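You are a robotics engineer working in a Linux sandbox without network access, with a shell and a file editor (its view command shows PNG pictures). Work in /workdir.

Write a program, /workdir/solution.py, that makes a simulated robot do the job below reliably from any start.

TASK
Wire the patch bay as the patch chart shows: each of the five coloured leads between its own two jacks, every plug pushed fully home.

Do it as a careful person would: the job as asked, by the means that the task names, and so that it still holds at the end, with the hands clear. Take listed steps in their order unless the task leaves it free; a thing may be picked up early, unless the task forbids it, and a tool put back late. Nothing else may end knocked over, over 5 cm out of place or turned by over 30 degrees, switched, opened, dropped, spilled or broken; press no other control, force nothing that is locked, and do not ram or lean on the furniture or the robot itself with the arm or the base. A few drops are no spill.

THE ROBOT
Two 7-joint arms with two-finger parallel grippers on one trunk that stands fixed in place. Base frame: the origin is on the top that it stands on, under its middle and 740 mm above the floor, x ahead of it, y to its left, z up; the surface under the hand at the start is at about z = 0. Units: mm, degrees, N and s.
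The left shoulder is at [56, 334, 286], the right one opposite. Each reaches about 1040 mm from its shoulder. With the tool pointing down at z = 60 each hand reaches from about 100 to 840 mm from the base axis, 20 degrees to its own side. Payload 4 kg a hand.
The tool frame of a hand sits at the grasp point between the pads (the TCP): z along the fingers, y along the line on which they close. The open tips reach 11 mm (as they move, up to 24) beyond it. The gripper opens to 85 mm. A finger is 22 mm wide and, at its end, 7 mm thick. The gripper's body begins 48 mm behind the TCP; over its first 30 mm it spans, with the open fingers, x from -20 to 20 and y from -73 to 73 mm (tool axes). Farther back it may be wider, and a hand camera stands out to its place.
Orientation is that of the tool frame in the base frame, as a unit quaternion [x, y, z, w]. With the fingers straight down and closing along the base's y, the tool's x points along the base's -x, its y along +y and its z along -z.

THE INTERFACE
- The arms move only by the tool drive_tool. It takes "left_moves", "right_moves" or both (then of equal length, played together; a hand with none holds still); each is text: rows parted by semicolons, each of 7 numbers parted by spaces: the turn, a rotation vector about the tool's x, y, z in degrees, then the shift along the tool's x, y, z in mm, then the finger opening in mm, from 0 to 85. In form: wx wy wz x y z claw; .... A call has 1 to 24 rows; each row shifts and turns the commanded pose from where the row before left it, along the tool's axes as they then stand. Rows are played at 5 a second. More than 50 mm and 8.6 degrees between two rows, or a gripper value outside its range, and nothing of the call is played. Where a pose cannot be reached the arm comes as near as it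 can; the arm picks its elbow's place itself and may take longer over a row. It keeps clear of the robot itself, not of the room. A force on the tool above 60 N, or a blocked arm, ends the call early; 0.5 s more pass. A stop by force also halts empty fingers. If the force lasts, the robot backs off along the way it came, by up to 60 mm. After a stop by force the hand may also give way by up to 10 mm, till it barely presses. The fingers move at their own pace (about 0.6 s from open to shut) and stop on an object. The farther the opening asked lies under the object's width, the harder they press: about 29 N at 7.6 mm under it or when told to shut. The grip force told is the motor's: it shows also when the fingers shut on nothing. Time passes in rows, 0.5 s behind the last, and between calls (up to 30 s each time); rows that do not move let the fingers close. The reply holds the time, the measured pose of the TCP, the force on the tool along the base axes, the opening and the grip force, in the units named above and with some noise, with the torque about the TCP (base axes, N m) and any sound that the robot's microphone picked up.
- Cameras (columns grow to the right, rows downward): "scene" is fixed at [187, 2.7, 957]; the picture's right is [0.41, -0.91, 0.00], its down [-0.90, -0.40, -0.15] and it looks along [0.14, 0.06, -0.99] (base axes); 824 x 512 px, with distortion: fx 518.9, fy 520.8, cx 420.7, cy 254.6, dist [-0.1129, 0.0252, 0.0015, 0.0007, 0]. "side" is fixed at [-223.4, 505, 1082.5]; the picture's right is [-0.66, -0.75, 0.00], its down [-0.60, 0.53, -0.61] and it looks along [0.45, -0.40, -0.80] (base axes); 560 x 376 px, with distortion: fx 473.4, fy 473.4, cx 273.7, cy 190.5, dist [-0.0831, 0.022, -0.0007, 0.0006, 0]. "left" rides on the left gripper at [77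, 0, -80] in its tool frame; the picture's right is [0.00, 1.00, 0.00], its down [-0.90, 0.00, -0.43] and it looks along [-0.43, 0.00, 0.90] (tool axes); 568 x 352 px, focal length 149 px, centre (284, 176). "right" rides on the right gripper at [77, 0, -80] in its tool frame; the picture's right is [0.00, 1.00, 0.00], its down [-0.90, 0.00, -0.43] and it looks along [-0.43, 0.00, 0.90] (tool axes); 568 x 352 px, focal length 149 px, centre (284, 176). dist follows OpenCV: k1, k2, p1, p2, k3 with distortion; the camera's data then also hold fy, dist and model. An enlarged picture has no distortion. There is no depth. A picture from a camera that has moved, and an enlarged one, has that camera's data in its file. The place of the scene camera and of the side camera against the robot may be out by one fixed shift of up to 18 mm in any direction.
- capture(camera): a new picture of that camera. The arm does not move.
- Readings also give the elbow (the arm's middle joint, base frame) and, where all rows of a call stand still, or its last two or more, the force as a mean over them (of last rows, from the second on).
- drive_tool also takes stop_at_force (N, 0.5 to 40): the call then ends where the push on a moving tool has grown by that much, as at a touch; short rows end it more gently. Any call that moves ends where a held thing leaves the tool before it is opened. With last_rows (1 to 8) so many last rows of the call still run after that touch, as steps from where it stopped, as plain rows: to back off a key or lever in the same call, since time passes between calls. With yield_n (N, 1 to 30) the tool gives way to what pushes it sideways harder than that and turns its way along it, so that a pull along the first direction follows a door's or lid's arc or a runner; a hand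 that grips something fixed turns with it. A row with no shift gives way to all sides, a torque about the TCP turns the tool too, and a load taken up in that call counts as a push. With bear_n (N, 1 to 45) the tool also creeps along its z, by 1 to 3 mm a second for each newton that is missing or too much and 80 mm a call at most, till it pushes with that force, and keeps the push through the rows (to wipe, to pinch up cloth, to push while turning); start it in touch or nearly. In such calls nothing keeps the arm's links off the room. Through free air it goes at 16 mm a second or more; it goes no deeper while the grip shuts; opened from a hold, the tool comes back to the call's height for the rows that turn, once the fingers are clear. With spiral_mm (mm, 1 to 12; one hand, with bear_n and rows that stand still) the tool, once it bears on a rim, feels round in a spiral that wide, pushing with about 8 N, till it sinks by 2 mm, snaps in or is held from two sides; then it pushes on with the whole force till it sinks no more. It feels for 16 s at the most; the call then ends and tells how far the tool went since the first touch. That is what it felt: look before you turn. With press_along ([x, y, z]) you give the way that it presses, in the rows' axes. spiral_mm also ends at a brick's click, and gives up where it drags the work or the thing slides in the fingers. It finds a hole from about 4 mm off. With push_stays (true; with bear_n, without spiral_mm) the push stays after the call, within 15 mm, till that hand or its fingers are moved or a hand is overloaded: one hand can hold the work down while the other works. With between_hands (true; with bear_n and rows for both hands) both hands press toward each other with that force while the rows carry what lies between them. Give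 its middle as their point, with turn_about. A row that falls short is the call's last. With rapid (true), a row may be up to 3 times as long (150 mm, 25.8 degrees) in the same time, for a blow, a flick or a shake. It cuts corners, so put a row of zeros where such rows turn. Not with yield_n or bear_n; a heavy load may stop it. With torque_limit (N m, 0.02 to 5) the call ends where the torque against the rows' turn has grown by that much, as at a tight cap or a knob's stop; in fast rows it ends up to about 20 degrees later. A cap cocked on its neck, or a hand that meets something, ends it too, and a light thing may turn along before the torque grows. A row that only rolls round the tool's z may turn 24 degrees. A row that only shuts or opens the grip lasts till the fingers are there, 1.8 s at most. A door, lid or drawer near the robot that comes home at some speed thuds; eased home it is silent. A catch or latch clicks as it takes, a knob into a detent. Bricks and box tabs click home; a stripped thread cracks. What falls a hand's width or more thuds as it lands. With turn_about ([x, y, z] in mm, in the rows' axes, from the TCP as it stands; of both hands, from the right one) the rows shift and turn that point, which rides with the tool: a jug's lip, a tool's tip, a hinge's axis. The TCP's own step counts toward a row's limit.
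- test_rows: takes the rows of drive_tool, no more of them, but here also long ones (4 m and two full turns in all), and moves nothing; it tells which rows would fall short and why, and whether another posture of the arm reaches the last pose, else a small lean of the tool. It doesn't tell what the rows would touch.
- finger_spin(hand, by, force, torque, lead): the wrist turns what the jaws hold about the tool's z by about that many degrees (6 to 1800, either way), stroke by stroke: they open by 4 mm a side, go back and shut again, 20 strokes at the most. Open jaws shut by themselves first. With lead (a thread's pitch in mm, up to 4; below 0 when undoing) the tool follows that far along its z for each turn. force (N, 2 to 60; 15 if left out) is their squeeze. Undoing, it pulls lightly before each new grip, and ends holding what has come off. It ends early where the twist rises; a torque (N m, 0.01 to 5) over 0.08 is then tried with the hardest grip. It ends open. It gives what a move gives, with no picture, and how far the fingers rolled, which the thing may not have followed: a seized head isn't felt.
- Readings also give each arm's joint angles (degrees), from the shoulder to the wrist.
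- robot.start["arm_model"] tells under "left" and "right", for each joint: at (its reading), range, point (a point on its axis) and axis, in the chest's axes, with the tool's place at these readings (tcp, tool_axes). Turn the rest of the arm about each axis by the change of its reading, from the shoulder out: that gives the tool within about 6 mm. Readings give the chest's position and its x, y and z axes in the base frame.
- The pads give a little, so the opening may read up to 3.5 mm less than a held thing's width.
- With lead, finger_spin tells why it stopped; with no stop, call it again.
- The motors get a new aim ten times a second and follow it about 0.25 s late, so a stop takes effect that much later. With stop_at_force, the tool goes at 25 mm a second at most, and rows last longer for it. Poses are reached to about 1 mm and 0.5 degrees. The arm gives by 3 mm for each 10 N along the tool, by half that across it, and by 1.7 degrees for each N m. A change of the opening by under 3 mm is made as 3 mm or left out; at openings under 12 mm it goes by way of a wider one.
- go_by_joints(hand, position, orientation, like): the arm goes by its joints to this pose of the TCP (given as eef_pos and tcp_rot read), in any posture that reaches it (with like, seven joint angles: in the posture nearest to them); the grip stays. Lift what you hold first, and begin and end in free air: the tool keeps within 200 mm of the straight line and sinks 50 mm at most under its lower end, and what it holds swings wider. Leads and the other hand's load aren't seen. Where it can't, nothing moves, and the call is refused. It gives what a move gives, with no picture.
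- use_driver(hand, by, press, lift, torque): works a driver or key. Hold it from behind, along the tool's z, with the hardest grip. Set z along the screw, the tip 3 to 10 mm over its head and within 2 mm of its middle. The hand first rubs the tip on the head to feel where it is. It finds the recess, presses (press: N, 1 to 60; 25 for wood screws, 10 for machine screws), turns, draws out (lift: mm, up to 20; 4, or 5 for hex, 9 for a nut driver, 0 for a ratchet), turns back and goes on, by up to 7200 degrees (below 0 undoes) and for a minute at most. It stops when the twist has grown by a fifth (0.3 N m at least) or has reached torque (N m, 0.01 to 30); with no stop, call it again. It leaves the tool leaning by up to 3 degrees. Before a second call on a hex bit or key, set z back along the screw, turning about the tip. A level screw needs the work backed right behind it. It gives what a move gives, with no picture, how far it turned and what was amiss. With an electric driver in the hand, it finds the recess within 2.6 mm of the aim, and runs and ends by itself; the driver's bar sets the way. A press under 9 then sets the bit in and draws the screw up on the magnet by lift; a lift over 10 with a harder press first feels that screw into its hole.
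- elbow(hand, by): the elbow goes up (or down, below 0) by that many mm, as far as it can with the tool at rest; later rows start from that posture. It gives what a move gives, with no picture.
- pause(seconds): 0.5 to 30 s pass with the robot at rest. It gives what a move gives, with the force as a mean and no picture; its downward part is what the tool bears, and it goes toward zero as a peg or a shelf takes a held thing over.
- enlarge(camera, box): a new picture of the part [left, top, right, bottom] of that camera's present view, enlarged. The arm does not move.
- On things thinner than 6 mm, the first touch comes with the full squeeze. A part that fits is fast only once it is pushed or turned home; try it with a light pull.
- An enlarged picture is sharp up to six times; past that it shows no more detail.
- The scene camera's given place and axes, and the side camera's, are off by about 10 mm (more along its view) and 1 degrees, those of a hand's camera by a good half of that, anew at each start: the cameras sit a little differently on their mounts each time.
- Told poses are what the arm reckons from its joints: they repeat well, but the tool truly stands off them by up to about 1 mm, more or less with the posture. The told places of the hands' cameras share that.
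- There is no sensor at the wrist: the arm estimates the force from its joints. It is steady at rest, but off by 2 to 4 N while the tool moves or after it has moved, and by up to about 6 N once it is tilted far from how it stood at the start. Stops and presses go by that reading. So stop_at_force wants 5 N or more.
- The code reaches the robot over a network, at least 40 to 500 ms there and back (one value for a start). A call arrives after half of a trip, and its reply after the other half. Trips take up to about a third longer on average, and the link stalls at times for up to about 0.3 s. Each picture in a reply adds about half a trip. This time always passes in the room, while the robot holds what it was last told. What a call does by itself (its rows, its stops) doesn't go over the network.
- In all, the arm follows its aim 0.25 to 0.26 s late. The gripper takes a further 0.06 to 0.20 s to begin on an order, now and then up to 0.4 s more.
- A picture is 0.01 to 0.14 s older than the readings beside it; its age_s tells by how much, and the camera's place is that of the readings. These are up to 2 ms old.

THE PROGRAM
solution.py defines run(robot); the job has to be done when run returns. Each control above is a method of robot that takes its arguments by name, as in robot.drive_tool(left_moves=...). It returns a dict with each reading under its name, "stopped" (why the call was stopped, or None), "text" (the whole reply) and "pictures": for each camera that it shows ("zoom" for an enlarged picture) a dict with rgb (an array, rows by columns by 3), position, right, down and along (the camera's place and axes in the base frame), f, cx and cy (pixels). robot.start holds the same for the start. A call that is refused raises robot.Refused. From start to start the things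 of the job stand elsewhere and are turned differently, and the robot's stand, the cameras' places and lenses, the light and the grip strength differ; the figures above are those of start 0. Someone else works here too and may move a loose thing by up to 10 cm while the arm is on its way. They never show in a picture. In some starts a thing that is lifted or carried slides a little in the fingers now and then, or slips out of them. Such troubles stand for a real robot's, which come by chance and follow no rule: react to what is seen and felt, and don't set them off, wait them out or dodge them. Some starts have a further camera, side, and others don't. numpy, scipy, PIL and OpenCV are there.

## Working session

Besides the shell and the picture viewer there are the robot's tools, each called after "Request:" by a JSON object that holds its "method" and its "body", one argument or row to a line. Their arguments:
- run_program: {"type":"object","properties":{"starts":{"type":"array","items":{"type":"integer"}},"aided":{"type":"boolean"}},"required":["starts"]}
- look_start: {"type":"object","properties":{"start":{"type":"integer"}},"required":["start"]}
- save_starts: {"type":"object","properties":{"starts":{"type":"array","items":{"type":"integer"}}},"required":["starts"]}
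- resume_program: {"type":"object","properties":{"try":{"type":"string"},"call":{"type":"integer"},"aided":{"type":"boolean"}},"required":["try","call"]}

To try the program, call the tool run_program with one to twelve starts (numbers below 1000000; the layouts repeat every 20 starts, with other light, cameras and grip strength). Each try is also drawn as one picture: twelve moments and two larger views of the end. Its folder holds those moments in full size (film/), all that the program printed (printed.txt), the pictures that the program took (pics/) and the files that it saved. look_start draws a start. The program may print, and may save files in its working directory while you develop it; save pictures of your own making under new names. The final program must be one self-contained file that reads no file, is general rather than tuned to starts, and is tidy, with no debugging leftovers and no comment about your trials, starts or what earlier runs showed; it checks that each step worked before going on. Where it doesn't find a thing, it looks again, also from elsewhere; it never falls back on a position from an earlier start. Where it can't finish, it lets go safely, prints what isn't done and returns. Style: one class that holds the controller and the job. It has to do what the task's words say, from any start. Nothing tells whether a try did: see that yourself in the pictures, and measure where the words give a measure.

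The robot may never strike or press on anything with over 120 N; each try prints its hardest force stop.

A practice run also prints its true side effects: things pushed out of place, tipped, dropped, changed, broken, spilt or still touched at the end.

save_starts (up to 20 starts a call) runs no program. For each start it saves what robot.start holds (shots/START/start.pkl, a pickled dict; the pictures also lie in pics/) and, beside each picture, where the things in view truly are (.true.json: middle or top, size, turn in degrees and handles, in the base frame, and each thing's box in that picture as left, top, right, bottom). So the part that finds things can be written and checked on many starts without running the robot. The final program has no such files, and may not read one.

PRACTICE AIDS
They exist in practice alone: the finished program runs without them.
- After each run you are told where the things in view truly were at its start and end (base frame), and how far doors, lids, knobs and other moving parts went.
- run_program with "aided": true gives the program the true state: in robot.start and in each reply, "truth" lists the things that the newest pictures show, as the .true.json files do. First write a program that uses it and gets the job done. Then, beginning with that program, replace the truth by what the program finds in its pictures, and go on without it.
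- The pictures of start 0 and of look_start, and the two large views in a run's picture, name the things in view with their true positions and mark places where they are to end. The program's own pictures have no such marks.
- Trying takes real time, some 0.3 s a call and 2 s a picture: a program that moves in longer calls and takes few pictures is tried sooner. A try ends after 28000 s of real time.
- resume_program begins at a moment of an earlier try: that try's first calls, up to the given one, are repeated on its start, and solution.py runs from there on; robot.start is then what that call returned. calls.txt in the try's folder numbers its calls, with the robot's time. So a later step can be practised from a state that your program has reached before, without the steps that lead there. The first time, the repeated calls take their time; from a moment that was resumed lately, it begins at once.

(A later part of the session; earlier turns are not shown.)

```bash
cd /workdir; cat src/z_dev.py; cat t_plan.py; cat dev.py
```

```text
import pickle, time, functools, traceback
np.set_printoptions(precision=1, suppress=True, linewidth=200)
MAX_PLACES = 20


class Proxy:
    def __init__(self, robot):
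        self._r = robot; self.start = robot.start; self.Refused = robot.Refused; self.n = 0; self.zooms = 0; self.truth = None; self.t = 0
    def __getattr__(self, name):
        def call(**kw):
            self.n += 1
            r = getattr(self._r, name)(**kw)
            self.t = r.get("t", self.t); self.truth = r.get("truth", self.truth)
            if name == "enlarge": self.zooms += 1
            if r.get("stopped") and "stop_at_force" not in kw: print("    !! call", self.n, r["stopped"])
            if "heard" in r["text"] and "snap" not in r["text"]: print("    !! call", self.n, r["text"][r["text"].index("heard"):][:60])
            return r
        return call


class Dev(PatchBayJob):
    pics = []
    places = 0
    STATE = "openings parked active casts print_map mounts bay chart wiring seated loose desk setbacks curls".split()
    def say(self, *a): print(f"[{self.robot.n} t{self.robot.t:.0f} r{time.time()-self.t0:.0f}]", *a, flush=True)
    def true_plugs(self, colour):
        return [t for t in self.robot.truth or [] if t["name"] == colour + " plug"]
    def photograph(self, hand, points, radius):
        p = super().photograph(hand, points, radius)
        self.pics.append(dict(p, rgb=None, zoom=self.robot.zooms, call=self.robot.n, hand=hand, tool=self.tool(hand), truth=self.robot.truth, bay=self.bay.copy(), tag=getattr(self, "tag", None)))
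        self.tag = None
        return p
    def calibrate(self, hand):
        ok = super().calibrate(hand); self.say("calib", hand, ok, "res", np.round(np.max(getattr(self, "last_quality", 0)), 2), np.round(self.mounts.get(hand, 0), 2).tolist(), self.bay); return ok
    def survey(self, target, *a, **k):
        ok = super().survey(target, *a, **k)
        self.say("survey", self.active, self.in_bay(target[:3])[:2].round(), "" if ok else "SURVEY FAILED", " ".join(k[0] + str(np.r_[self.in_bay(p[:3]) + UP * BAY_TOP, wrap(p[3] - self.bay[2]), p[4]].round().astype(int).tolist()).replace(" ", "") for k, v in self.loose.items() for p in v)); return ok
    def place_one(self, colour, variety=0.0):
        self.states[self.robot.n] = pickle.dumps({k: getattr(self, k) for k in self.STATE})
        self.places += 1
        if self.places > MAX_PLACES: raise RuntimeError("dev cap")
        self.colour = colour; self.say("PLACE", colour); super().place_one(colour, variety)
    def tell(self, plan):
        self.say(" plan", plan["hand"], "jack", plan.get("jack"), "cost %.1f" % plan["cost"], "angle", plan["grasp"]["hold"][3], "roll", plan["grasp"]["roll"], "head %.0f>%.0f" % (plan["route"][3][3] - self.bay[2], plan["route"][-1][3] - self.bay[2]), "top %.0f" % plan["route"][5][2], "swing" * (plan["swing"] is not None), self.in_bay(plan["place"][:3])[:2] if "place" in plan else "")
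    def sight(self, plan, colour):
        r = super().sight(plan, colour)
        if r is None: self.say("  NOT SIGHTED", self.loose[colour], self.readings["stopped"])
        return r
    def take(self, plan, plug):
        g = super().take(plan, plug)
        if g is None: self.say("  TAKE FAILED", self.trail[-5:], plug)
        return g
    def drive(self, hand, rows, **guard):
        r = super().drive(hand, rows, **guard); self.trail = getattr(self, "trail", [])[-8:] + [(self.robot.n, round(self.readings[hand + "_opening"]), round(self.readings[hand + "_eef_pos"][2]), "stop" * (not r))]; return r
    def replug(self, colour, jack):
        self.say(" REPLUG", jack); return super().replug(colour, jack)
    def carry(self, hand, route):
        r = super().carry(hand, route)
        if not r: self.say("  CARRY FAILED", self.trail[-3:], self.readings[hand + "_contact_force"])
        return r
    def rake(self, plan):
        self.say(" RAKE", plan["hand"], plan["plug"], "cost %.1f" % plan["cost"]); super().rake(plan)
    def best_plan(self, colour, *a):
        r = super().best_plan(colour, *a)
        if r and r["grasp"]: self.tell(r)
        if not r: self.say(" NO PLAN", self.loose[colour])
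        return r
    def rise_of(self, views, jack):
        r = super().rise_of(views, jack); self.rises.append("%d:%.0f/%.2f" % (jack, *r)); return r
    def inspect(self):
        self.rises = []; old = set(self.seated); super().inspect(); self.say("inspect", " ".join(self.rises), "STRUCK" * bool(old - set(self.seated)), old - set(self.seated) or "")
    def measure_hold(self, hand, hold):
        self.tag = ("hold", self.colour, hold); r = super().measure_hold(hand, hold); h = self.last_hold[0]
        place, axes = self.tool(hand); tr = ""
        for t in self.true_plugs(self.colour):
            c = (np.array(t["centre"]) - place) @ axes
            if np.linalg.norm(c) < 60: tr = ("true", t.get("tilt"), "dcentre", held_point(h, 10) - c)
        self.hold_text = (h - hold, "%.2f" % self.last_hold[2], "tilt %.1f" % np.degrees(np.arccos(-(axes @ hold_way(h))[2])), *tr)
        if r is None or self.last_hold[2] < 1.15 or abs(h[3] - hold[3]) > 10: self.say("  HOLD", "NONE" * (r is None), *self.hold_text)
        return r
    def line_up(self, hand, jack, hold):
        r = super().line_up(hand, jack, hold); self.line_text = (jack, self.bay, np.round(self.last_quality, 2).tolist(), *getattr(self, "hold_text", ()))
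        if r[1] is None: self.say("  LINE UP FAILED", *self.line_text, self.readings[hand + "_opening"])
        return r
    def enter(self, hand, home, offsets):
        r = super().enter(hand, home, offsets)
        if r is None or np.abs(r - home).max() > 0: self.say("  ENTER", "MISSED" if r is None else ((r - home)[:3] @ turned(home[3]))[:2], *self.line_text)
        return r
    def push_home(self, hand, home):
        r = super().push_home(hand, home); self.say("  push" if r else "  PUSH FAILED", np.array(self.last_push), *getattr(self, "line_text", ())[:1], *getattr(self, "hold_text", ())); return r
    def lay_down(self, hand, *a): r = super().lay_down(hand, *a); self.say("  LAID DOWN", r, self.in_bay(self.tool(hand)[0])); return r
    def regrip(self, *a): r = super().regrip(*a); self.say("  REGRIP", r); return r
    def look_for_bay(self, hand):
        old = self.bay.copy(); r = super().look_for_bay(hand)
        if np.abs(self.bay - old).max() > 4: self.say("  BAY", r, self.bay - old, "%.2f" % self.last_quality)
        return r


def resumed(robot, name, call):
    J = Dev.__new__(Dev); P = Proxy(robot); now = robot.start
    P.start = pickle.load(open(f"/workdir/runs/{name}/log.pkl", "rb")).get("start") or pickle.load(open(f"/workdir/shots/{name.split('start')[1]}/start.pkl", "rb"))
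    J.__init__(P); J.readings = now; P.n = call; J.t0 = time.time(); J.pics = []; J.states = {}
    states = pickle.load(open(f"/workdir/runs/{name}/log.pkl", "rb"))["states"]
    for k, v in pickle.loads(states[max(c for c in states if c <= call)]).items(): setattr(J, k, v)
    return J


def finish(J, todo):
    try:
        todo()
    except Exception:
        print(traceback.format_exc()[-900:] if "dev cap" not in traceback.format_exc() else "DEV CAP")
    pickle.dump({"pics": J.pics, "states": J.states, "start": J.robot.start}, open("log.pkl", "wb"))
    J.say("END seated", len(J.seated), "places", J.places)


def run(robot):
    J = Dev(Proxy(robot)); J.t0 = time.time(); J.pics = []; J.states = {}
    finish(J, J.run)
from dev import *
from t_col import plugs
B=pickle.load(open('bays.pkl','rb'))
def setup(i):
    J=job(i); J.bay=B[i]; J.chart,_=J.find_chart(list(J.robot.start['pictures'].values())); J.mounts={h:np.zeros(6) for h in HANDS}
    J.wiring={'green': [3, 8], 'blue': [2, 7], 'white': [1, 11], 'red': [0, 10], 'yellow': [5, 6]}
    for k,c,a in plugs(i): J.loose[k].append(np.r_[c[:2],7,heading_of(a),0]); J.desk.append(c[:2])
    return J
if __name__=='__main__':
  for i in map(int,sys.argv[1:]):
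    J=setup(i); print('start',i)
    for k in J.wiring:
        line=f'  {k:7s}{J.in_bay(J.loose[k][0][:3])[:2].round()} '; ok=False
        for f in (J.picks,J.shifts):
            for h in HANDS:
                J.active=HANDS[h=='left']; t0=time.time(); o=f(h,k); pl=J.choose(o); ok|=bool(pl)
                line+=f" | {h[0]} n={len(o)} "+(f"c={pl['cost']:.1f} j{pl.get('jack')} th{pl['grasp']['hold'][3]:.0f} r{pl['grasp']['roll']:.0f} {pl['route'][3][3]:.0f}>{pl['route'][-1][3]:.0f} z{pl['route'][5][2]:.0f}" if pl else '--')+f" {time.time()-t0:.1f}s"
            if ok: break
        print(line)
        J.loose[k]=[]; J.seated.update({j:k for j in J.wiring[k]})
import pickle,json,glob,time,sys,types,os
src=''.join(open(f).read() for f in sorted(glob.glob('/workdir/src/[a-y]_*.py')))
exec(compile(src,'solution','exec'))
from PIL import Image
def load(p):
    d=json.load(open(p+'.json')); d={k:(np.array(v) if isinstance(v,list) else v) for k,v in d.items()}
    d['rgb']=np.array(Image.open(p+'.png').convert('RGB')); return d
def truth(i):
    th={}
    for f in sorted(glob.glob(f'/workdir/shots/{i}/pics/*.true.json')):
        for t in json.load(open(f))['things']: th[(t['name'],tuple(t['centre']))]=t
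    return list(th.values())
def job(i):
    s=pickle.load(open(f'/workdir/shots/{i%20}/start.pkl','rb')); return PatchBayJob(types.SimpleNamespace(start=s))
np.set_printoptions(precision=2,suppress=True,linewidth=160)
def runlog(name):
    d=glob.glob(f'/workdir/runs/{name}*')[0] if not os.path.isdir(f'/workdir/runs/{name}') else f'/workdir/runs/{name}'
    L=pickle.load(open(d+'/log.pkl','rb')); fs=sorted(glob.glob(d+'/pics/*_zoom.png'),key=lambda f:int(os.path.basename(f).split('_')[0]))
    for p in L['pics']: p['file']=fs[p['zoom']-1] if p['zoom']<=len(fs) else None
    return L
def rgb(p):
    if p['rgb'] is None: p['rgb']=np.array(Image.open(p['file']).convert('RGB'))
    return p
def montage(ims,cols,w=480,labels=None,out='/workdir/v/a.png'):
    h=int(w*352/568); T=[]
    for k,im in enumerate(ims):
        c=cv2.resize(np.ascontiguousarray(im[...,::-1]),(w,h),interpolation=cv2.INTER_AREA if w<568 else cv2.INTER_CUBIC)
        if labels: cv2.putText(c,str(labels[k]),(4,14),0,0.5,(0,255,255),1)
        T.append(c)
    while len(T)%cols: T.append(np.zeros_like(T[0]))
    cv2.imwrite(out,np.vstack([np.hstack(T[i:i+cols]) for i in range(0,len(T),cols)]))
def show(name,calls,cols=4,w=480):
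    P=[p for p in runlog(name)['pics'] if p['call'] in calls and p['file']]
    montage([rgb(p)['rgb'] for p in P],cols,w,[p['call'] for p in P])
```

```bash
cd /workdir; export OMP_NUM_THREADS=1 OPENBLAS_NUM_THREADS=1; (time python t_plan.py 1 4) 2>&1 | tail -20
```

```text
start 1
  green  [105. 157.]  | l n=546 c=4.6 j3 th45 r0 -139>-145 z420 2.0s | r n=12 -- 1.0s
  blue   [ 266. -105.]  | l n=666 c=5.1 j7 th45 r0 152>35 z270 2.0s | r n=144 c=10.7 j7 th45 r0 152>-55 z197 2.4s
  white  [-206.   15.]  | l n=135 c=4.8 j11 th66 r0 109>95 z420 2.0s | r n=0 -- 0.7s
  red    [-263.  -99.]  | l n=363 c=1.4 j0 th55 r0 98>110 z420 2.7s | r n=18 -- 1.4s
  yellow [174. -58.]  | l n=264 c=5.9 j5 th45 r0 145>-10 z270 1.7s | r n=150 c=5.3 j5 th45 r0 145>-40 z270 1.7s
start 4
  green  [ 22. 145.]  | l n=468 c=6.7 j8 th55 r0 -65>21 z420 2.1s | r n=672 c=6.5 j8 th45 r0 -65>-69 z270 2.2s
  blue   [258.  78.]  | l n=348 -- 2.8s | r n=294 c=8.3 j2 th45 r0 -178>-264 z197 1.9s
  white  [-230.   59.]  | l n=210 c=5.9 j11 th55 r0 -165>-9 z270 1.7s | r n=33 -- 1.1s
  red    [-285. -108.]  | l n=396 c=5.9 j0 th45 r0 -154>-9 z270 2.0s | r n=12 -- 1.2s
  yellow [190.  25.]  | l n=153 c=5.8 j5 th55 r0 -177>21 z270 1.7s | r n=183 c=2.4 j6 th66 r0 -177>-174 z420 1.9s

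real	0m40.203s
user	0m39.585s
sys	0m0.595s
```

Request:
{"method": "run_program", "body": {
  "starts": [21,24],
  "aided": true
}}

```text
start 21: the program ran to its end; ended at 988 s after 421 calls; force stops 0; side effects: none; picture: runs/017_start21/film.png
truly, at the start (base frame, mm): red patch lead middle [521.0, 441.0, 3.0]; red plug middle [476.0, 532.0, 7.0], turned -172.0 degrees; red plug middle [437.0, 526.0, 7.0], turned -172.0 degrees; yellow patch lead middle [305.0, 82.0, 3.0]; yellow plug middle [218.0, 167.0, 7.0], turned -125.0 degrees; yellow plug middle [195.0, 135.0, 7.0], turned -125.0 degrees; blue patch lead middle [218.0, 52.0, 3.0]; blue plug middle [122.0, 127.0, 7.0], turned -118.0 degrees; blue plug middle [103.0, 91.0, 7.0], turned -118.0 degrees; green patch lead middle [533.0, 133.0, 3.0]; green plug middle [428.0, 69.0, 7.0], turned -49.0 degrees; green plug middle [455.0, 39.0, 7.0], turned -49.0 degrees; white patch lead middle [544.0, 294.0, 3.0]; white plug middle [524.0, 414.0, 7.0], turned -161.0 degrees; white plug middle [486.0, 401.0, 7.0], turned -159.0 degrees; patch chart middle [574.0, -30.0, 133.0], turned -134.0 degrees
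truly, at the end (base frame, mm): red patch lead middle [406.0, 280.0, 102.0]; red plug middle [346.0, 227.0, 60.0], turned -9.0 degrees; red plug middle [503.0, 273.0, 60.0], turned 164.0 degrees; yellow patch lead middle [352.0, 288.0, 81.0]; yellow plug middle [340.0, 166.0, 60.0], turned -123.0 degrees; yellow plug middle [326.0, 458.0, 7.0], turned -6.0 degrees; blue patch lead middle [449.0, 207.0, 89.0]; blue plug middle [444.0, 291.0, 60.0], turned 99.0 degrees; blue plug middle [438.0, 230.0, 60.0], turned 111.0 degrees; green patch lead middle [448.0, 282.0, 99.0]; green plug middle [405.0, 209.0, 60.0], turned -57.0 degrees; green plug middle [411.0, 270.0, 60.0], turned 117.0 degrees; white patch lead middle [399.0, 189.0, 117.0]; white plug middle [314.0, 206.0, 60.0], turned 155.0 degrees; white plug middle [470.0, 251.0, 60.0], turned -157.0 degrees; patch bay middle [408.0, 239.0, 27.0], turned -147.0 degrees
-84,-1] y[206,-52,8,-84,-2]
[296 t703 r1122] PLACE red
[296 t703 r1124]  NO PLAN [array([422.7, 189.1,   9.2, 237.6,  -7.3])]
[296 t703 r1124]  REPLUG 0
[296 t703 r1127]  plan left jack 0 cost 3.2 angle 55.0 roll -84.0 head 214>225 top 420  
    !! call 302 heard: pop
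[308 t733 r1183]   push [ 0.2 13.9  0. ] 0 [ 0.   0.  -0.2  0.5  0.8] 1.61 tilt 0.9 true 1 dcentre [-0.5  0.2 -0.5]
[317 t748 r1205] survey left [-122.  115.]  r[-245,91,7,161,1] y[167,-58,7,-84,-1] y[206,-54,8,-85,-2]
[317 t748 r1205] PLACE red
[317 t748 r1207]  plan left jack 10 cost 4.3 angle 66.0 roll 0.0 head 161>60 top 270 swing 
[335 t786 r1271]   push [-0.6 15.6  0. ] 10 [-0.4 -1.2  0.1  0.9 -0.4] 1.44 tilt 1.1 true 2 dcentre [-1.1 -1.4 -0.2]
[337 t790 r1279] PLACE yellow
[337 t790 r1281]  plan left jack 5 cost 6.7 angle 45.0 roll 0.0 head 275>480 top 270 swing 
[354 t824 r1348]   LINE UP FAILED 5 [ 376.   254.5 -130. ] 0.23 [-0.  -1.  -0.3  3.1 -0.5] 1.47 tilt 3.6 true 4 dcentre [ 0.1 -0.7 -1.4] 14.0
[357 t840 r1375]   LAID DOWN True [167.9 100.4 -26.1]
[360 t844 r1383]   REGRIP [-3.2  0.  22.8 45.   0. ]
[369 t866 r1446]   push [ 0.1 13.9  0. ] 6 [ 2.2  0.5 -2.1 -8.8  0.5] 1.34 tilt 8.6 true 11 dcentre [-2.2  1.   0.6]
[377 t879 r1474] survey left [-169.   37.]  
[377 t879 r1474] PLACE yellow
[382 t888 r1486] survey left [-1.  1.]  
[388 t898 r1505] survey left [-226.  -39.]  y[-119,39,61,-7,-3]
[388 t898 r1506]  plan left jack 5 cost 2.7 angle 55.0 roll 0.0 head -7>0 top 255  
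    !! call 400 heard: pop
[403 t935 r1584]   BAY True [ 31.4 -14.7 -16.4] 0.35
[407 t950 r1620]   push [-0.2 12.5  0. ] 5 [ 0.3 -1.   2.1  0.4  0.2] 1.33 tilt 0.2 true 0 dcentre [-1.5 -0.   0.4]
    !! call 410 heard: thud
Traceback (most recent call last):
  File "solution.py", line 1835, in finish
    todo()
    ~~~~^^
  File "solution.py", line 1717, in run
    self.inspect()
    ~~~~~~~~~~~~^^
  File "solution.py", line 1796, in inspect
    self.rises = []; old = set(self.seated); super().inspect(); self.say("inspect", " ".join(self.rises), "STRUCK" * bool(old - set(self.seated)), old - set(self.seated) or "")
                                             ~~~~~~~~~~~~~~~^^
  File "solution.py", line 1704, in inspect
    self.loose[colour] = [self.seated_plug(jack) + [0, 0, rise, 0, 0]] * (plainness >= 0.22)
                         ~~~~~~~~~~~~~~~~~~~~~~~~~~~~~~~~~~~~~~~~~~~~~~^~~~~~~~~~~~~~~~~~~~~
TypeError: can't multiply sequence by non-int of type 'numpy.bool'

[421 t988 r1676] END seated 9 places 15

start 24: the program ran to its end; ended at 1491 s after 667 calls; force stops 0; side effects: none; picture: runs/017_start24/film.png
truly, at the start (base frame, mm): red patch lead middle [295.0, 377.0, 2.0]; red plug middle [177.0, 345.0, 7.0], turned -64.0 degrees; red plug middle [194.0, 309.0, 7.0], turned -64.0 degrees; yellow patch lead middle [356.0, -155.0, 3.0]; yellow plug middle [235.0, -141.0, 7.0], turned -87.0 degrees; yellow plug middle [237.0, -181.0, 7.0], turned -87.0 degrees; blue patch lead middle [398.0, -231.0, 3.0]; blue plug middle [277.0, -216.0, 7.0], turned -88.0 degrees; blue plug middle [279.0, -256.0, 7.0], turned -88.0 degrees; green patch lead middle [372.0, 120.0, 3.0]; green plug middle [394.0, -1.0, 7.0], turned 25.0 degrees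; green plug middle [430.0, 16.0, 7.0], turned 25.0 degrees; white patch lead middle [434.0, 251.0, 3.0]; white plug middle [333.0, 267.0, 7.0], turned -75.0 degrees; white plug middle [343.0, 228.0, 7.0], turned -75.0 degrees; patch chart middle [572.0, 73.0, 133.0], turned -90.0 degrees
truly, at the end (base frame, mm): red patch lead middle [207.0, 83.0, 119.0]; red plug middle [288.0, 142.0, 60.0], turned 57.0 degrees; red plug middle [216.0, -4.0, 60.0], turned 111.0 degrees; yellow patch lead middle [324.0, 137.0, 99.0]; yellow plug middle [277.0, 170.0, 60.0], turned -48.0 degrees; yellow plug middle [241.0, 150.0, 60.0], turned -94.0 degrees; blue patch lead middle [290.0, 133.0, 87.0]; blue plug middle [276.0, 65.0, 60.0], turned 91.0 degrees; blue plug middle [235.0, 111.0, 60.0], turned 14.0 degrees; green patch lead middle [266.0, 95.0, 88.0]; green plug middle [270.0, 27.0, 60.0], turned 15.0 degrees; green plug middle [229.0, 73.0, 60.0], turned 15.0 degrees; white patch lead middle [166.0, -8.0, 114.0]; white plug middle [182.0, -35.0, 59.0], turned 23.0 degrees; white plug middle [210.0, -43.0, 60.0], turned 89.0 degrees; patch bay middle [249.0, 50.0, 27.0], turned -99.0 degrees
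37. 128.]  w[98,24,62,47,-5]
[519 t1142 r2001] PLACE yellow
[524 t1155 r2019] survey left [-2.  1.]  
[529 t1164 r2031] survey left [-227.  -39.]  
[535 t1177 r2050] survey left [  -3. -149.]  w[100,24,61,55,-3]
[541 t1188 r2066] survey left [-190.  113.]  w[103,27,61,55,-3] y[-74,81,8,14,-2]
[541 t1188 r2067]  NO PLAN [array([336.4, 110.5,   7.7, 274.2,  -2.2])]
[541 t1188 r2067]  REPLUG 6
[541 t1188 r2071]  plan left jack 6 cost 4.2 angle 66.0 roll -60.0 head 159>150 top 420  
    !! call 548 heard: pop
[558 t1232 r2162]   push [-1.9 13.   0. ] 6 [-0.4  0.3  4.8 -0.5  1.4] 1.23 tilt 0.2 true 2 dcentre [-1.   0.1  2. ]
[565 t1244 r2180] survey left [-183.  -66.]  w[102,24,61,55,-3]
[565 t1244 r2180] PLACE yellow
[570 t1252 r2193] survey left [-0.  0.]  w[99,24,60,55,-1] y[-79,11,77,-73,-28]
[570 t1252 r2202]  plan left jack None cost 7.3 angle 45.0 roll -36.0 head -54>-73 top 260  [-219.  -63.]
[581 t1284 r2257]   TAKE FAILED [(577, 24, 112, ''), (578, 24, 97, ''), (579, 0, 97, ''), (580, 23, 98, ''), (581, 23, 259, '')] [270.5 126.   77.2 189.8 -28.1]
[586 t1288 r2269] survey left [-79.  11.]  w[99,25,60,56,-1]
[586 t1288 r2269] PLACE yellow
[592 t1304 r2291] survey left [ 0. -1.]  w[100,23,61,55,-4]
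[597 t1317 r2304] survey left [-225.  -41.]  w[100,23,61,55,-4]
[604 t1327 r2326] survey left [  -3. -150.]  w[101,24,61,55,2]
[609 t1342 r2344] survey left [-192.  110.]  w[101,24,61,55,2] y[-83,15,69,-73,-17]
[609 t1342 r2346]  NO PLAN [array([274.6, 125.6,  69.3, 188.1, -17.5])]
[609 t1342 r2346]  REPLUG 6
[609 t1342 r2349]  plan left jack 6 cost 4.3 angle 66.0 roll -60.0 head 159>150 top 420  
    !! call 616 heard: pop
[626 t1384 r2450]   push [-1.4 15.8  0. ] 6 [0.7 0.1 1.  1.1 1.4] 1.28 tilt 0.4 true 2 dcentre [-1.   0.9  2.3]
[634 t1396 r2469]   BAY True [-4.2 -0.  -0.1] 0.28
[634 t1396 r2481] survey left [-176.  -74.]  w[103,28,61,56,2] y[-130,17,60,-31,-22]
[643 t1426 r2518] inspect 8:0/0.74 3:0/0.63 7:0/0.60 2:0/0.60 11:0/0.39 0:0/0.60 10:0/0.81 6:0/0.76  
[643 t1426 r2518] PLACE white
[643 t1426 r2526]  NO PLAN [array([254.3, -57.3,  60.7, 315.3,   2.2])]
[643 t1426 r2526]  REPLUG 11
[643 t1426 r2537]  plan left jack 11 cost 8.4 angle 35.0 roll 6.0 head 94>90 top 420 swing 
    !! call 652 heard: pop
[658 t1475 r2606]   push [ 0.3 13.3  0. ] 11 [ 0.7  0.7  1.5 -0.1  0.5] 1.37 tilt 1.0 true 1 dcentre [0.8 1.7 0.4]
[667 t1491 r2629] survey left [  98. -118.]  w[85,-57,60,32,-1] y[-133,13,60,-31,-22]
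DEV CAP
[667 t1491 r2629] END seated 8 places 21
```

```bash
cd /workdir; cat runs/017_start21/printed.txt | cut -c1-260
```

```text
[14 t46 r55] calib left True res 0.33 [-4.19, 1.7, 10.17, 0.32, 0.59, 0.25] [ 375.7  253.7 -129.8]
[34 t104 r119] calib right True res 0.57 [0.12, 0.26, -0.23, -0.63, -0.14, 0.35] [ 374.4  253.  -130.1]
[43 t124 r145] survey right [224. -39.]  g[96,161,7,-10,0] b[296,-92,7,-76,0] b[257,-100,8,-76,-3] y[205,-50,8,-84,-3] y[166,-54,8,-85,-3]
[49 t139 r168] survey right [-225.  -40.]  g[97,161,7,-10,0] b[298,-92,7,-76,0] b[259,-100,8,-76,-3] w[-212,18,8,-122,-3] w[-179,-2,7,-119,-1] r[-270,-95,7,-131,1] r[-240,-121,7,-132,0] y[207,-50,8,-84,-3] y[167,-54,8,-85,-3]
[54 t155 r188] survey right [ 39. 129.]  g[102,200,7,-9,1] g[96,161,7,-9,1] b[297,-94,7,-76,0] b[257,-102,8,-76,-3] w[-214,17,8,-122,-3] w[-180,-3,7,-119,-1] r[-271,-96,7,-131,1] r[-242,-122,7,-132,0] y[165,-52,9,-81,-8] y[206,-52,8,-84,-3]
[54 t155 r188] PLACE green
[56 t174 r205]  plan left jack 3 cost 2.6 angle 45.0 roll 0.0 head -9>-15 top 420 swing 
[78 t219 r270]   push [-0.3 12.1  0. ] 3 [-0.5 -1.2  1.  -0.4 -0.1] 1.23 tilt 0.7 true 1 dcentre [-1.2 -1.3 -0.3]
[85 t229 r293] survey left [-24. 109.]  g[-65,30,95,-36,-77] b[298,-95,7,-77,0] b[259,-103,8,-77,-3] w[-180,-2,7,-119,0] w[-214,18,7,-121,0] r[-270,-93,7,-132,1] r[-240,-120,7,-132,0] y[167,-53,9,-81,-8] y[207,-53,8,-85,-3]
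[85 t229 r293] PLACE green
[85 t229 r295]  plan left jack 8 cost 1.2 angle 45.0 roll -24.0 head -13>120 top 197  
[102 t273 r364]   push [-0.1 13.6  0. ] 8 [ 0.5 -1.   0.2  9.1  0.7] 1.45 tilt 8.8 true 9 dcentre [-0.4 -0.8 -2.1]
[104 t278 r369] PLACE blue
[104 t278 r374]  plan left jack 7 cost 6.7 angle 45.0 roll 0.0 head 283>150 top 270 swing 
[123 t323 r452]   push [-0.3 15.4  0. ] 7 [ 0.4 -0.3  0.8 -0.3  0.7] 1.51 tilt 0.8 true 1 dcentre [-0.3 -0.3 -0.2]
[132 t336 r480] survey left [ -64. -119.]  b[118,-127,23,-48,-26] w[-214,19,8,-120,2] w[-180,-1,7,-120,0] r[-269,-94,7,-132,1] r[-240,-121,7,-132,0] y[168,-53,9,-81,-8] y[208,-53,8,-85,-3]
[132 t336 r480] PLACE blue
[132 t336 r482]  plan left jack 2 cost 3.0 angle 35.0 roll 0.0 head -48>-195 top 270  
[150 t381 r574]   push [-0.9 11.7  0. ] 2 [ 1.3 -0.2  1.2  1.9 -0.1] 1.33 tilt 1.6 true 1 dcentre [ 0.2 -0.  -0.6]
[152 t385 r585] PLACE white
[152 t385 r588]  plan left jack 11 cost 4.5 angle 55.0 roll 0.0 head 240>210 top 420 swing 
[171 t427 r661]   push [-0.3 13.   0. ] 11 [-1.8 -0.   2.6  1.  -0.7] 1.43 tilt 1.2 true 1 dcentre [-0.9  0.9 -0.2]
[178 t439 r686] survey left [176. -77.]  w[168,-8,24,-119,-27] r[-269,-92,7,-132,1] r[-240,-118,7,-132,0] y[166,-55,9,-84,-6] y[206,-51,7,-84,-2]
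[178 t439 r686] PLACE white
[178 t439 r688]  plan left jack 1 cost 1.2 angle 45.0 roll 0.0 head 241>195 top 270 swing 
[190 t474 r733]   TAKE FAILED [(186, 23, 62, ''), (187, 23, 43, ''), (188, 0, 43, ''), (189, 23, 43, ''), (190, 23, 261, '')] [262.  129.5  22.3 111.6 -25.5]
[195 t479 r744] survey left [167.  -8.]  w[143,-113,8,-102,2] r[-270,-93,7,-132,1] r[-240,-119,7,-132,0] y[168,-56,7,-84,-1] y[206,-51,8,-84,-2]
[195 t479 r744] PLACE white
[195 t479 r744]  plan left jack 1 cost 4.8 angle 66.0 roll -6.0 head 257>195 top 270 swing 
[214 t516 r812]   push [-0.2 12.1  0. ] 1 [0.3 0.1 0.2 0.3 0. ] 1.64 tilt 0.0 true 1 dcentre [-0.7 -0.4 -0.4]
[216 t521 r823] PLACE red
[216 t521 r826]  plan left jack 0 cost 4.2 angle 55.0 roll 0.0 head 228>210 top 420  
[233 t559 r884]   push [-1.   9.3  0. ] 0 [-1.2 -0.5  1.2 -0.4 -1.4] 1.58 tilt 1.2 true 2 dcentre [-1.1 -0.3 -0. ]
[240 t571 r908] survey left [-103.  117.]  r[-139,72,9,-174,-8] y[168,-57,7,-84,-1] y[206,-53,8,-84,-2]
[240 t571 r908] PLACE red
[240 t571 r910]  NO PLAN [array([521.1, 313.1,   9.4,  56.5,  -7.9])]
[240 t571 r910]  REPLUG 0
[240 t571 r912]  plan left jack 0 cost 0.4 angle 45.0 roll -72.0 head 202>210 top 420  
    !! call 246 heard: pop
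[252 t606 r965]   push [ 0.5 15.1  0. ] 0 [ 0.1  0.2 -0.3  3.5  0.2] 1.55 tilt 3.3 true 3 dcentre [-1.3  0.  -0.4]
[259 t617 r987] survey left [-115.  116.]  r[-119,78,10,-161,-9] y[168,-57,7,-84,-1] y[206,-53,8,-84,-2]
[259 t617 r987] PLACE red
[259 t617 r989]  NO PLAN [array([512.6, 293.4,   9.7, 429.3,  -8.8])]
[259 t617 r989]  REPLUG 0
[259 t617 r991]  plan left jack 0 cost 0.5 angle 45.0 roll -72.0 head 202>210 top 420  
    !! call 265 heard: pop
[271 t652 r1043]   push [ 0.7 14.4  0. ] 0 [-0.7 -0.3  0.1 -0.1 -0.4] 1.56 tilt 0.4 true 1 dcentre [-1.3 -0.1 -0.3]
[278 t664 r1065] survey left [-126.  113.]  r[-117,74,45,53,-67] y[168,-57,7,-84,-1] y[206,-53,8,-84,-2]
[278 t664 r1065] PLACE red
[278 t664 r1065]  plan left jack 10 cost 7.3 angle 35.0 roll -42.0 head 92>75 top 270  
[289 t690 r1109]   TAKE FAILED [(285, 23, 82, ''), (286, 23, 65, ''), (287, 4, 65, ''), (288, 23, 65, ''), (289, 23, 259, '')] [507.1 295.2  44.6 286.  -66.4]
[296 t703 r1122] survey left [-117.   74.]  r[18,77,9,8,-7] y[168,-57,7,-84,-1] y[206,-52,8,-84,-2]
[296 t703 r1122] PLACE red
[296 t703 r1124]  NO PLAN [array([422.7, 189.1,   9.2, 237.6,  -7.3])]
[296 t703 r1124]  REPLUG 0
[296 t703 r1127]  plan left jack 0 cost 3.2 angle 55.0 roll -84.0 head 214>225 top 420  
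    !! call 302 heard: pop
[308 t733 r1183]   push [ 0.2 13.9  0. ] 0 [ 0.   0.  -0.2  0.5  0.8] 1.61 tilt 0.9 true 1 dcentre [-0.5  0.2 -0.5]
[317 t748 r1205] survey left [-122.  115.]  r[-245,91,7,161,1] y[167,-58,7,-84,-1] y[206,-54,8,-85,-2]
[317 t748 r1205] PLACE red
[317 t748 r1207]  plan left jack 10 cost 4.3 angle 66.0 roll 0.0 head 161>60 top 270 swing 
[335 t786 r1271]   push [-0.6 15.6  0. ] 10 [-0.4 -1.2  0.1  0.9 -0.4] 1.44 tilt 1.1 true 2 dcentre [-1.1 -1.4 -0.2]
[337 t790 r1279] PLACE yellow
[337 t790 r1281]  plan left jack 5 cost 6.7 angle 45.0 roll 0.0 head 275>480 top 270 swing 
[354 t824 r1348]   LINE UP FAILED 5 [ 376.   254.5 -130. ] 0.23 [-0.  -1.  -0.3  3.1 -0.5] 1.47 tilt 3.6 true 4 dcentre [ 0.1 -0.7 -1.4] 14.0
[357 t840 r1375]   LAID DOWN True [167.9 100.4 -26.1]
[360 t844 r1383]   REGRIP [-3.2  0.  22.8 45.   0. ]
[369 t866 r1446]   push [ 0.1 13.9  0. ] 6 [ 2.2  0.5 -2.1 -8.8  0.5] 1.34 tilt 8.6 true 11 dcentre [-2.2  1.   0.6]
[377 t879 r1474] survey left [-169.   37.]  
[377 t879 r1474] PLACE yellow
[382 t888 r1486] survey left [-1.  1.]  
[388 t898 r1505] survey left [-226.  -39.]  y[-119,39,61,-7,-3]
[388 t898 r1506]  plan left jack 5 cost 2.7 angle 55.0 roll 0.0 head -7>0 top 255  
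    !! call 400 heard: pop
[403 t935 r1584]   BAY True [ 31.4 -14.7 -16.4] 0.35
[407 t950 r1620]   push [-0.2 12.5  0. ] 5 [ 0.3 -1.   2.1  0.4  0.2] 1.33 tilt 0.2 true 0 dcentre [-1.5 -0.   0.4]
    !! call 410 heard: thud
Traceback (most recent call last):
  File "solution.py", line 1835, in finish
    todo()
    ~~~~^^
  File "solution.py", line 1717, in run
    self.inspect()
    ~~~~~~~~~~~~^^
  File "solution.py", line 1796, in inspect
    self.rises = []; old = set(self.seated); super().inspect(); self.say("inspect", " ".join(self.rises), "STRUCK" * bool(old - set(self.seated)), old - set(self.seated) or "")
                                             ~~~~~~~~~~~~~~~^^
  File "solution.py", line 1704, in inspect
    self.loose[colour] = [self.seated_plug(jack) + [0, 0, rise, 0, 0]] * (plainness >= 0.22)
                         ~~~~~~~~~~~~~~~~~~~~~~~~~~~~~~~~~~~~~~~~~~~~~~^~~~~~~~~~~~~~~~~~~~~
TypeError: can't multiply sequence by non-int of type 'numpy.bool'

[421 t988 r1676] END seated 9 places 15
```

```bash
cd /workdir; cat runs/017_start24/printed.txt | cut -c1-260
```

```text
[13 t42 r56] calib left True res 0.48 [1.29, -2.26, -0.03, -0.12, -0.36, 0.5] [247.2  47.5 -99.4]
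[30 t90 r109] calib right True res 0.13 [-1.64, 0.21, -11.27, 0.33, 1.0, -0.13] [246.7  50.1 -98. ]
[37 t103 r129] survey right [223. -38.]  b[254,78,9,-79,6] y[187,26,9,-77,6] y[225,33,9,-78,6]
[42 t116 r143] survey right [-224.  -42.]  g[-2,180,7,34,-1] g[20,147,7,33,0] b[257,75,9,-79,6] w[-194,78,8,-67,2] w[-231,62,7,-66,1] r[-286,-104,8,-57,-4] r[-253,-82,8,-56,-3] y[189,23,9,-77,6] y[228,30,9,-78,6]
[47 t124 r160] survey right [ 38. 129.]  g[-2,179,7,33,0] g[20,146,7,33,-1] b[254,75,9,-79,6] w[-197,79,8,-67,2] w[-233,63,7,-67,1] r[-289,-103,8,-57,-4] r[-256,-81,8,-56,-3] y[187,26,8,-76,-5] y[225,31,9,-78,6]
[52 t139 r183] survey right [   1. -150.]  g[20,147,7,35,-1] g[-3,179,8,38,-5] b[257,77,9,-79,6] w[-194,80,8,-67,2] w[-231,64,7,-67,1] r[-286,-102,8,-57,-4] r[-253,-80,8,-56,-3] y[189,27,8,-76,-5] y[228,32,9,-78,6]
[52 t139 r183] PLACE green
[53 t155 r194]  plan right jack 8 cost 2.8 angle 45.0 roll 0.0 head 38>30 top 270  
[71 t187 r241]   push [-0.2  7.3  0. ] 8 [0.6 0.4 2.6 1.5 0.7] 1.25 tilt 1.8 true 1 dcentre [-0.6  0.   0.5]
[78 t197 r257] survey right [ -12. -116.]  b[256,78,9,-79,6] w[-194,81,8,-67,2] w[-231,65,7,-67,1] r[-286,-103,8,-56,2] r[-253,-81,8,-55,2] y[189,28,8,-76,-5] y[228,33,9,-78,6]
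[78 t197 r257] PLACE green
[83 t207 r276] survey right [-1. -1.]  g[-63,89,29,73,-36] b[256,76,9,-79,6] w[-230,62,8,-66,2] w[-194,78,8,-66,3] r[-253,-81,8,-56,2] r[-285,-103,9,-53,6] y[188,25,8,-76,-4] y[227,33,8,-79,2]
[83 t207 r277]  plan right jack 3 cost 0.6 angle 45.0 roll -18.0 head 84>90 top 197  
[100 t244 r322]   push [-0.5 12.1  0. ] 3 [ 0.7  0.9  1.6  1.  -0.2] 1.32 tilt 1.0 true 0 dcentre [-0.3  0.1  1.4]
[102 t248 r325] PLACE blue
[109 t256 r339] survey right [254.  77.]  b[294,85,7,-79,1] b[255,78,7,-78,1] w[-232,63,8,-66,2] w[-196,79,8,-66,3] r[-255,-80,8,-56,2] r[-287,-102,9,-53,6] y[226,33,8,-78,-3] y[186,25,7,-79,-1]
[109 t256 r343]  plan right jack None cost 1.7 angle 70.0 roll 0.0 head -79>-79 top 57  [293.7  85.2]
[121 t286 r374]   LAID DOWN True [290.5  96.7 -26. ]
[124 t292 r380]   REGRIP [-3.2  0.  22.8 45.   0. ]
[128 t303 r406]   HOLD  [-0.3 -0.6  1.5  3.6 -2.4] 1.11 tilt 4.1 true 4 dcentre [-0.6 -0.4  0.5]
[133 t312 r436]   push [-0.   9.4  0. ] 7 [-0.3 -0.6  1.5  3.6 -2.4] 1.11 tilt 4.1 true 4 dcentre [-0.6 -0.4  0.5]
[142 t326 r464] survey right [ 13. -85.]  w[-229,62,8,-66,2] w[-193,78,8,-66,3] r[-253,-81,8,-56,2] r[-285,-103,9,-53,6] y[187,25,8,-80,3] y[226,33,9,-80,5]
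[142 t326 r464] PLACE blue
[147 t334 r477] survey right [-1. -0.]  w[-230,61,8,-66,2] w[-194,77,8,-66,3] r[-253,-82,8,-56,2] r[-285,-104,9,-53,6] y[187,26,9,-74,-7] y[225,33,9,-80,5]
[152 t343 r494] survey right [   1. -150.]  b[-101,-73,10,180,-10] w[-229,62,8,-66,2] w[-193,77,8,-66,3] r[-252,-81,8,-56,2] r[-284,-103,9,-53,6] y[187,25,8,-80,3] y[227,33,9,-80,5]
[152 t343 r496]  NO PLAN [array([188.8, 161.2,  10.1,  81.5,  -9.5])]
[152 t343 r496]  REPLUG 7
[155 t369 r524]  plan left jack 7 cost 3.4 angle 55.0 roll -54.0 head 152>105 top 420  
    !! call 161 heard: pop
[169 t398 r596]   push [-0.4 12.6  0. ] 7 [0.2 1.3 2.5 0.6 1.2] 1.35 tilt 1.1 true 1 dcentre [-0.1  1.7  1.7]
[176 t407 r618] survey left [ -23. -111.]  b[22,-62,59,25,3] w[-236,55,8,-65,2] w[-200,71,8,-64,3] r[-255,-83,7,-56,1] r[-288,-105,8,-56,2] y[181,28,8,-79,3] y[220,38,9,-79,5]
[176 t407 r618] PLACE blue
[176 t407 r621]  plan left jack None cost 6.1 angle 110.0 roll 12.0 head 25>-5 top 260 swing [ 62.8 147.6]
[189 t437 r663]   LAID DOWN True [ 60.8 147.9 -25.3]
[192 t444 r679]   REGRIP [-3.2  0.  22.8 45.   0. ]
[201 t462 r722]   push [-0.7 13.5  0. ] 2 [ 6.4  0.9  6.7 -4.1 -0.4] 1.20 tilt 4.3 true 6 dcentre [-0.8  1.2  1.8]
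[203 t466 r727] PLACE white
[203 t466 r731]  plan left jack None cost 2.2 angle 70.0 roll 0.0 head -64>-64 top 57 swing [-220.8  -20.6]
[223 t511 r810]   push [-1.  18.1  0. ] 1 [-0.7  0.1  1.2  1.9  1.3] 1.35 tilt 2.0 true 1 dcentre [-0.6  0.   1.2]
[230 t523 r832] survey left [-44. -68.]  w[-117,-30,64,-177,-13] r[-288,-104,8,-55,3] r[-256,-82,7,-56,0] y[182,29,8,-79,3] y[222,38,9,-79,5]
[230 t523 r832] PLACE white
[230 t523 r833]  plan left jack 11 cost 3.1 angle 45.0 roll 0.0 head 183>90 top 270 swing 
[244 t559 r898]   HOLD NONE [-1.4 -0.3 -1.9  0.3  7.8] 0.74 tilt 7.9 true 9 dcentre [-25.7   1.6  -4. ]
[246 t561 r904]   HOLD NONE [-1.5  0.  -1.6  0.7  8.3] 0.79 tilt 8.3 true 9 dcentre [-26.2   1.4  -3.5]
[246 t561 r904]   LINE UP FAILED 11 [247.   46.4 -99.5] 0.17 [-1.5  0.  -1.6  0.7  8.3] 0.79 tilt 8.3 true 9 dcentre [-26.2   1.4  -3.5] 13.5
[249 t570 r920]   LAID DOWN True [  9.7 173.3 -26.4]
[256 t580 r936] survey left [ 13. 171.]  w[-47,136,8,5,-2] r[-285,-105,8,-55,3] r[-253,-83,7,-56,0] y[185,25,7,-80,-1] y[223,34,8,-80,-5]
[256 t580 r936] PLACE white
[256 t580 r938]  plan left jack 11 cost 1.1 angle 45.0 roll 0.0 head 5>-45 top 270  
[267 t604 r971]   TAKE FAILED [(263, 23, 45, ''), (264, 23, 28, ''), (265, 0, 28, ''), (266, 23, 28, ''), (267, 23, 259, '')] [390.9  73.    9.6 266.5  -8.5]
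[272 t609 r981] survey left [-48. 138.]  w[-26,89,9,-27,-6] r[-285,-104,8,-55,3] r[-253,-82,7,-56,0] y[185,27,7,-80,-1] y[222,35,8,-80,-5]
[272 t609 r981] PLACE white
[272 t609 r983]  plan left jack 11 cost 2.4 angle 45.0 roll -12.0 head -26>-45 top 270  
[283 t630 r1007]   TAKE FAILED [(279, 23, 46, ''), (280, 23, 31, ''), (281, 0, 31, ''), (282, 23, 31, ''), (283, 23, 261, '')] [341.2  59.6  10.  232.4  -9.4]
[288 t636 r1022] survey left [-26.  90.]  r[-285,-105,8,-55,3] r[-252,-83,7,-56,0] y[227,35,9,-74,-5] y[188,27,9,-74,-7]
[288 t636 r1022] PLACE white
[293 t649 r1042] survey left [-1.  0.]  r[-251,-80,7,-52,1] r[-287,-103,8,-55,3] y[188,26,9,-75,-6] y[228,34,8,-74,-4]
[298 t664 r1056] survey left [ 41. 129.]  r[-250,-82,7,-52,1] r[-286,-105,8,-55,3] y[190,25,9,-75,-6] y[230,32,8,-74,-4]
[303 t672 r1067] survey left [-190.  110.]  r[-254,-84,7,-57,-1] r[-287,-106,7,-56,0] y[190,25,9,-75,-6] y[230,32,8,-74,-4]
[308 t683 r1083] survey left [-225.  -36.]  r[-286,-105,8,-55,2] r[-253,-83,8,-55,-2] y[190,29,9,-75,-6] y[230,36,8,-74,-4]
[308 t683 r1083]  NO PLAN []
[308 t683 r1083]  REPLUG 1
[308 t683 r1084]  plan left jack 11 cost 2.6 angle 45.0 roll -30.0 head 129>120 top 420 swing 
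[314 t705 r1125]   CARRY FAILED [(312, 23, 85, ''), (313, 14, 86, ''), (314, 14, 96, '')] [3.7, -0.6, -11.6]
    !! call 315 heard: pop
[315 t707 r1132]   CARRY FAILED [(313, 14, 86, ''), (314, 14, 96, ''), (315, 14, 115, '')] [2.0, 1.3, -2.4]
[316 t708 r1136]   LAID DOWN True [-69.3  38.3  62.3]
[316 t708 r1136]   REGRIP None
    !! call 319 heard: thud
[323 t719 r1162] survey left [-70.  37.]  w[-107,102,9,-134,8] w[-3,42,61,-85,-12] r[-286,-107,8,-55,2] r[-253,-84,8,-55,-2] y[190,27,9,-75,-6] y[230,34,8,-74,-4]
[323 t719 r1162] PLACE white
[324 t729 r1173]  plan right jack 11 cost 5.8 angle 45.0 roll -6.0 head 225>225 top 420 swing 
[343 t773 r1245]   PUSH FAILED [11.8 42.4  0. ] 11 [0.5 0.1 1.5 0.3 0.7] 1.38 tilt 0.8 true 1 dcentre [ 0.4  0.1 -0.1]
[347 t779 r1262]   ENTER MISSED 11 [244.5  51.  -97.9] [28.0, -2.03, 0.14] [0.6 0.  1.2 1.2 0.6] 1.40 tilt 1.1 true 1 dcentre [ 1.  -0.3 -0.8]
[354 t790 r1287]   push [-0.1 13.   0. ] 11 [ 0.7 -0.2  1.   2.6  0.4] 1.36 tilt 1.4 true 2 dcentre [ 0.5 -0.4 -0.2]
[361 t800 r1307] survey right [ 156. -100.]  w[99,24,62,45,-5] r[-289,-98,8,-57,2] r[-255,-77,8,-57,-2] y[187,25,8,-80,2] y[227,32,7,-78,0]
[361 t800 r1307] PLACE red
[363 t816 r1324]  plan left jack 0 cost 5.3 angle 45.0 roll 0.0 head -57>75 top 270 swing 
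[382 t860 r1407]   push [-0.1 11.5  0. ] 0 [-0.2  0.9  0.8  3.7  0.5] 1.24 tilt 3.9 true 4 dcentre [ 0.1  0.5 -0.1]
[391 t874 r1438] survey left [-190.    7.]  w[97,26,62,47,-5] r[-240,-23,10,153,-8] y[185,29,8,-78,2] y[225,38,7,-76,0]
[391 t874 r1438] PLACE red
[393 t888 r1453]  plan right jack 10 cost 3.4 angle 45.0 roll 0.0 head 153>75 top 270  
[410 t919 r1511]   push [ 0.4 11.7  0. ] 10 [-0.2 -0.4  0.3  0.  -0.4] 1.29 tilt 0.6 true 1 dcentre [-0.7 -0.9  0.6]
[412 t924 r1523] PLACE yellow
[412 t924 r1525]  plan right jack 6 cost 3.7 angle 66.0 roll 0.0 head -78>-75 top 420 swing 
[435 t968 r1605]   push [-0.4  9.7  0. ] 6 [ 0.9  0.8  0.6  2.1 -0.3] 1.32 tilt 0.3 true 0 dcentre [ 0.8  0.3 -0.5]
[444 t985 r1635] survey left [-185.   13.]  w[97,26,62,47,-5] y[-197,-14,11,-123,-10]
[444 t985 r1635] PLACE yellow
[444 t985 r1641]  plan left jack None cost 1.9 angle 70.0 roll 0.0 head 237>237 top 60  [-246.5  -22.1]
[457 t1015 r1678]   LAID DOWN True [-242.   -13.3  -25.7]
[460 t1022 r1692]   REGRIP [-3.2  0.  22.8 45.   0. ]
[466 t1035 r1731]   ENTER MISSED 5 [250.3  46.7 -99.6] [16.0, -1.75, 0.14] [ 0.8  0.7  1.  -1.7  0.2] 1.53 tilt 1.8 true 2 dcentre [-0.2  1.4  1. ]
[470 t1041 r1747]   ENTER MISSED 5 [250.5  46.8 -99.7] [16.0, -1.83, 0.11] [ 0.5  1.2  0.3 -1.9  0.3] 1.55 tilt 0.2 true 1 dcentre [-1.4  1.5  0.7]
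[474 t1046 r1760]   ENTER MISSED 5 [250.6  46.8 -99.7] [16.0, -2.01, 0.11] [ 0.7  1.2  0.8 -1.8  0.2] 1.53 tilt 0.4 true 0 dcentre [-0.6  1.7  1.2]
[479 t1058 r1789]   LAID DOWN True [  9.1 161.6 -27.5]
[482 t1064 r1804]   REGRIP [-4.5  0.  22.4 35.   0. ]
[488 t1078 r1843]   ENTER MISSED 5 [250.1  46.7 -99.7] [27.0, -1.58, 0.1] [ 4.4  0.7  7.9  5.7 -0.5] 1.31 tilt 5.8 true 1 dcentre [0.8 1.6 0.2]
[492 t1084 r1864]   ENTER MISSED 5 [250.1  46.6 -99.6] [27.0, -1.68, 0.12] [ 4.3  0.9  6.6 -0.7 -0.6] 1.28 tilt 5.5 true 6 dcentre [0.1 0.9 0.3]
[496 t1090 r1885]   ENTER MISSED 5 [250.2  46.8 -99.5] [27.0, -1.72, 0.1] [ 4.2  0.2  7.8  6.7 -0.6] 1.30 tilt 7.0 true 1 dcentre [0.2 1.4 0.9]
[501 t1102 r1922]   LAID DOWN True [-23.8 158.1 -24.4]
[508 t1112 r1947] survey left [-21. 160.]  w[98,24,62,47,-5] y[-36,128,8,13,-3]
[508 t1112 r1947] PLACE yellow
[508 t1112 r1958]  plan left jack None cost 6.4 angle 70.0 roll -6.0 head 13>-17 top 58  [-11.6 131.8]
[514 t1134 r1980]   TAKE FAILED [(505, 24, 280, ''), (507, 24, 278, ''), (509, 24, 116, ''), (510, 24, 117, ''), (512, 24, 122, '')] [359.8  63.3   7.1 304.1   0.5]
[519 t1142 r2001] survey left [-37. 128.]  w[98,24,62,47,-5]
[519 t1142 r2001] PLACE yellow
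[524 t1155 r2019] survey left [-2.  1.]  
[529 t1164 r2031] survey left [-227.  -39.]  
[535 t1177 r2050] survey left [  -3. -149.]  w[100,24,61,55,-3]
[541 t1188 r2066] survey left [-190.  113.]  w[103,27,61,55,-3] y[-74,81,8,14,-2]
[541 t1188 r2067]  NO PLAN [array([336.4, 110.5,   7.7, 274.2,  -2.2])]
[541 t1188 r2067]  REPLUG 6
[541 t1188 r2071]  plan left jack 6 cost 4.2 angle 66.0 roll -60.0 head 159>150 top 420  
    !! call 548 heard: pop
[558 t1232 r2162]   push [-1.9 13.   0. ] 6 [-0.4  0.3  4.8 -0.5  1.4] 1.23 tilt 0.2 true 2 dcentre [-1.   0.1  2. ]
[565 t1244 r2180] survey left [-183.  -66.]  w[102,24,61,55,-3]
[565 t1244 r2180] PLACE yellow
[570 t1252 r2193] survey left [-0.  0.]  w[99,24,60,55,-1] y[-79,11,77,-73,-28]
[570 t1252 r2202]  plan left jack None cost 7.3 angle 45.0 roll -36.0 head -54>-73 top 260  [-219.  -63.]
[581 t1284 r2257]   TAKE FAILED [(577, 24, 112, ''), (578, 24, 97, ''), (579, 0, 97, ''), (580, 23, 98, ''), (581, 23, 259, '')] [270.5 126.   77.2 189.8 -28.1]
[586 t1288 r2269] survey left [-79.  11.]  w[99,25,60,56,-1]
[586 t1288 r2269] PLACE yellow
[592 t1304 r2291] survey left [ 0. -1.]  w[100,23,61,55,-4]
[597 t1317 r2304] survey left [-225.  -41.]  w[100,23,61,55,-4]
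[604 t1327 r2326] survey left [  -3. -150.]  w[101,24,61,55,2]
[609 t1342 r2344] survey left [-192.  110.]  w[101,24,61,55,2] y[-83,15,69,-73,-17]
[609 t1342 r2346]  NO PLAN [array([274.6, 125.6,  69.3, 188.1, -17.5])]
[609 t1342 r2346]  REPLUG 6
[609 t1342 r2349]  plan left jack 6 cost 4.3 angle 66.0 roll -60.0 head 159>150 top 420  
    !! call 616 heard: pop
[626 t1384 r2450]   push [-1.4 15.8  0. ] 6 [0.7 0.1 1.  1.1 1.4] 1.28 tilt 0.4 true 2 dcentre [-1.   0.9  2.3]
[634 t1396 r2469]   BAY True [-4.2 -0.  -0.1] 0.28
[634 t1396 r2481] survey left [-176.  -74.]  w[103,28,61,56,2] y[-130,17,60,-31,-22]
[643 t1426 r2518] inspect 8:0/0.74 3:0/0.63 7:0/0.60 2:0/0.60 11:0/0.39 0:0/0.60 10:0/0.81 6:0/0.76  
[643 t1426 r2518] PLACE white
[643 t1426 r2526]  NO PLAN [array([254.3, -57.3,  60.7, 315.3,   2.2])]
[643 t1426 r2526]  REPLUG 11
[643 t1426 r2537]  plan left jack 11 cost 8.4 angle 35.0 roll 6.0 head 94>90 top 420 swing 
    !! call 652 heard: pop
[658 t1475 r2606]   push [ 0.3 13.3  0. ] 11 [ 0.7  0.7  1.5 -0.1  0.5] 1.37 tilt 1.0 true 1 dcentre [0.8 1.7 0.4]
[667 t1491 r2629] survey left [  98. -118.]  w[85,-57,60,32,-1] y[-133,13,60,-31,-22]
DEV CAP
[667 t1491 r2629] END seated 8 places 21
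```

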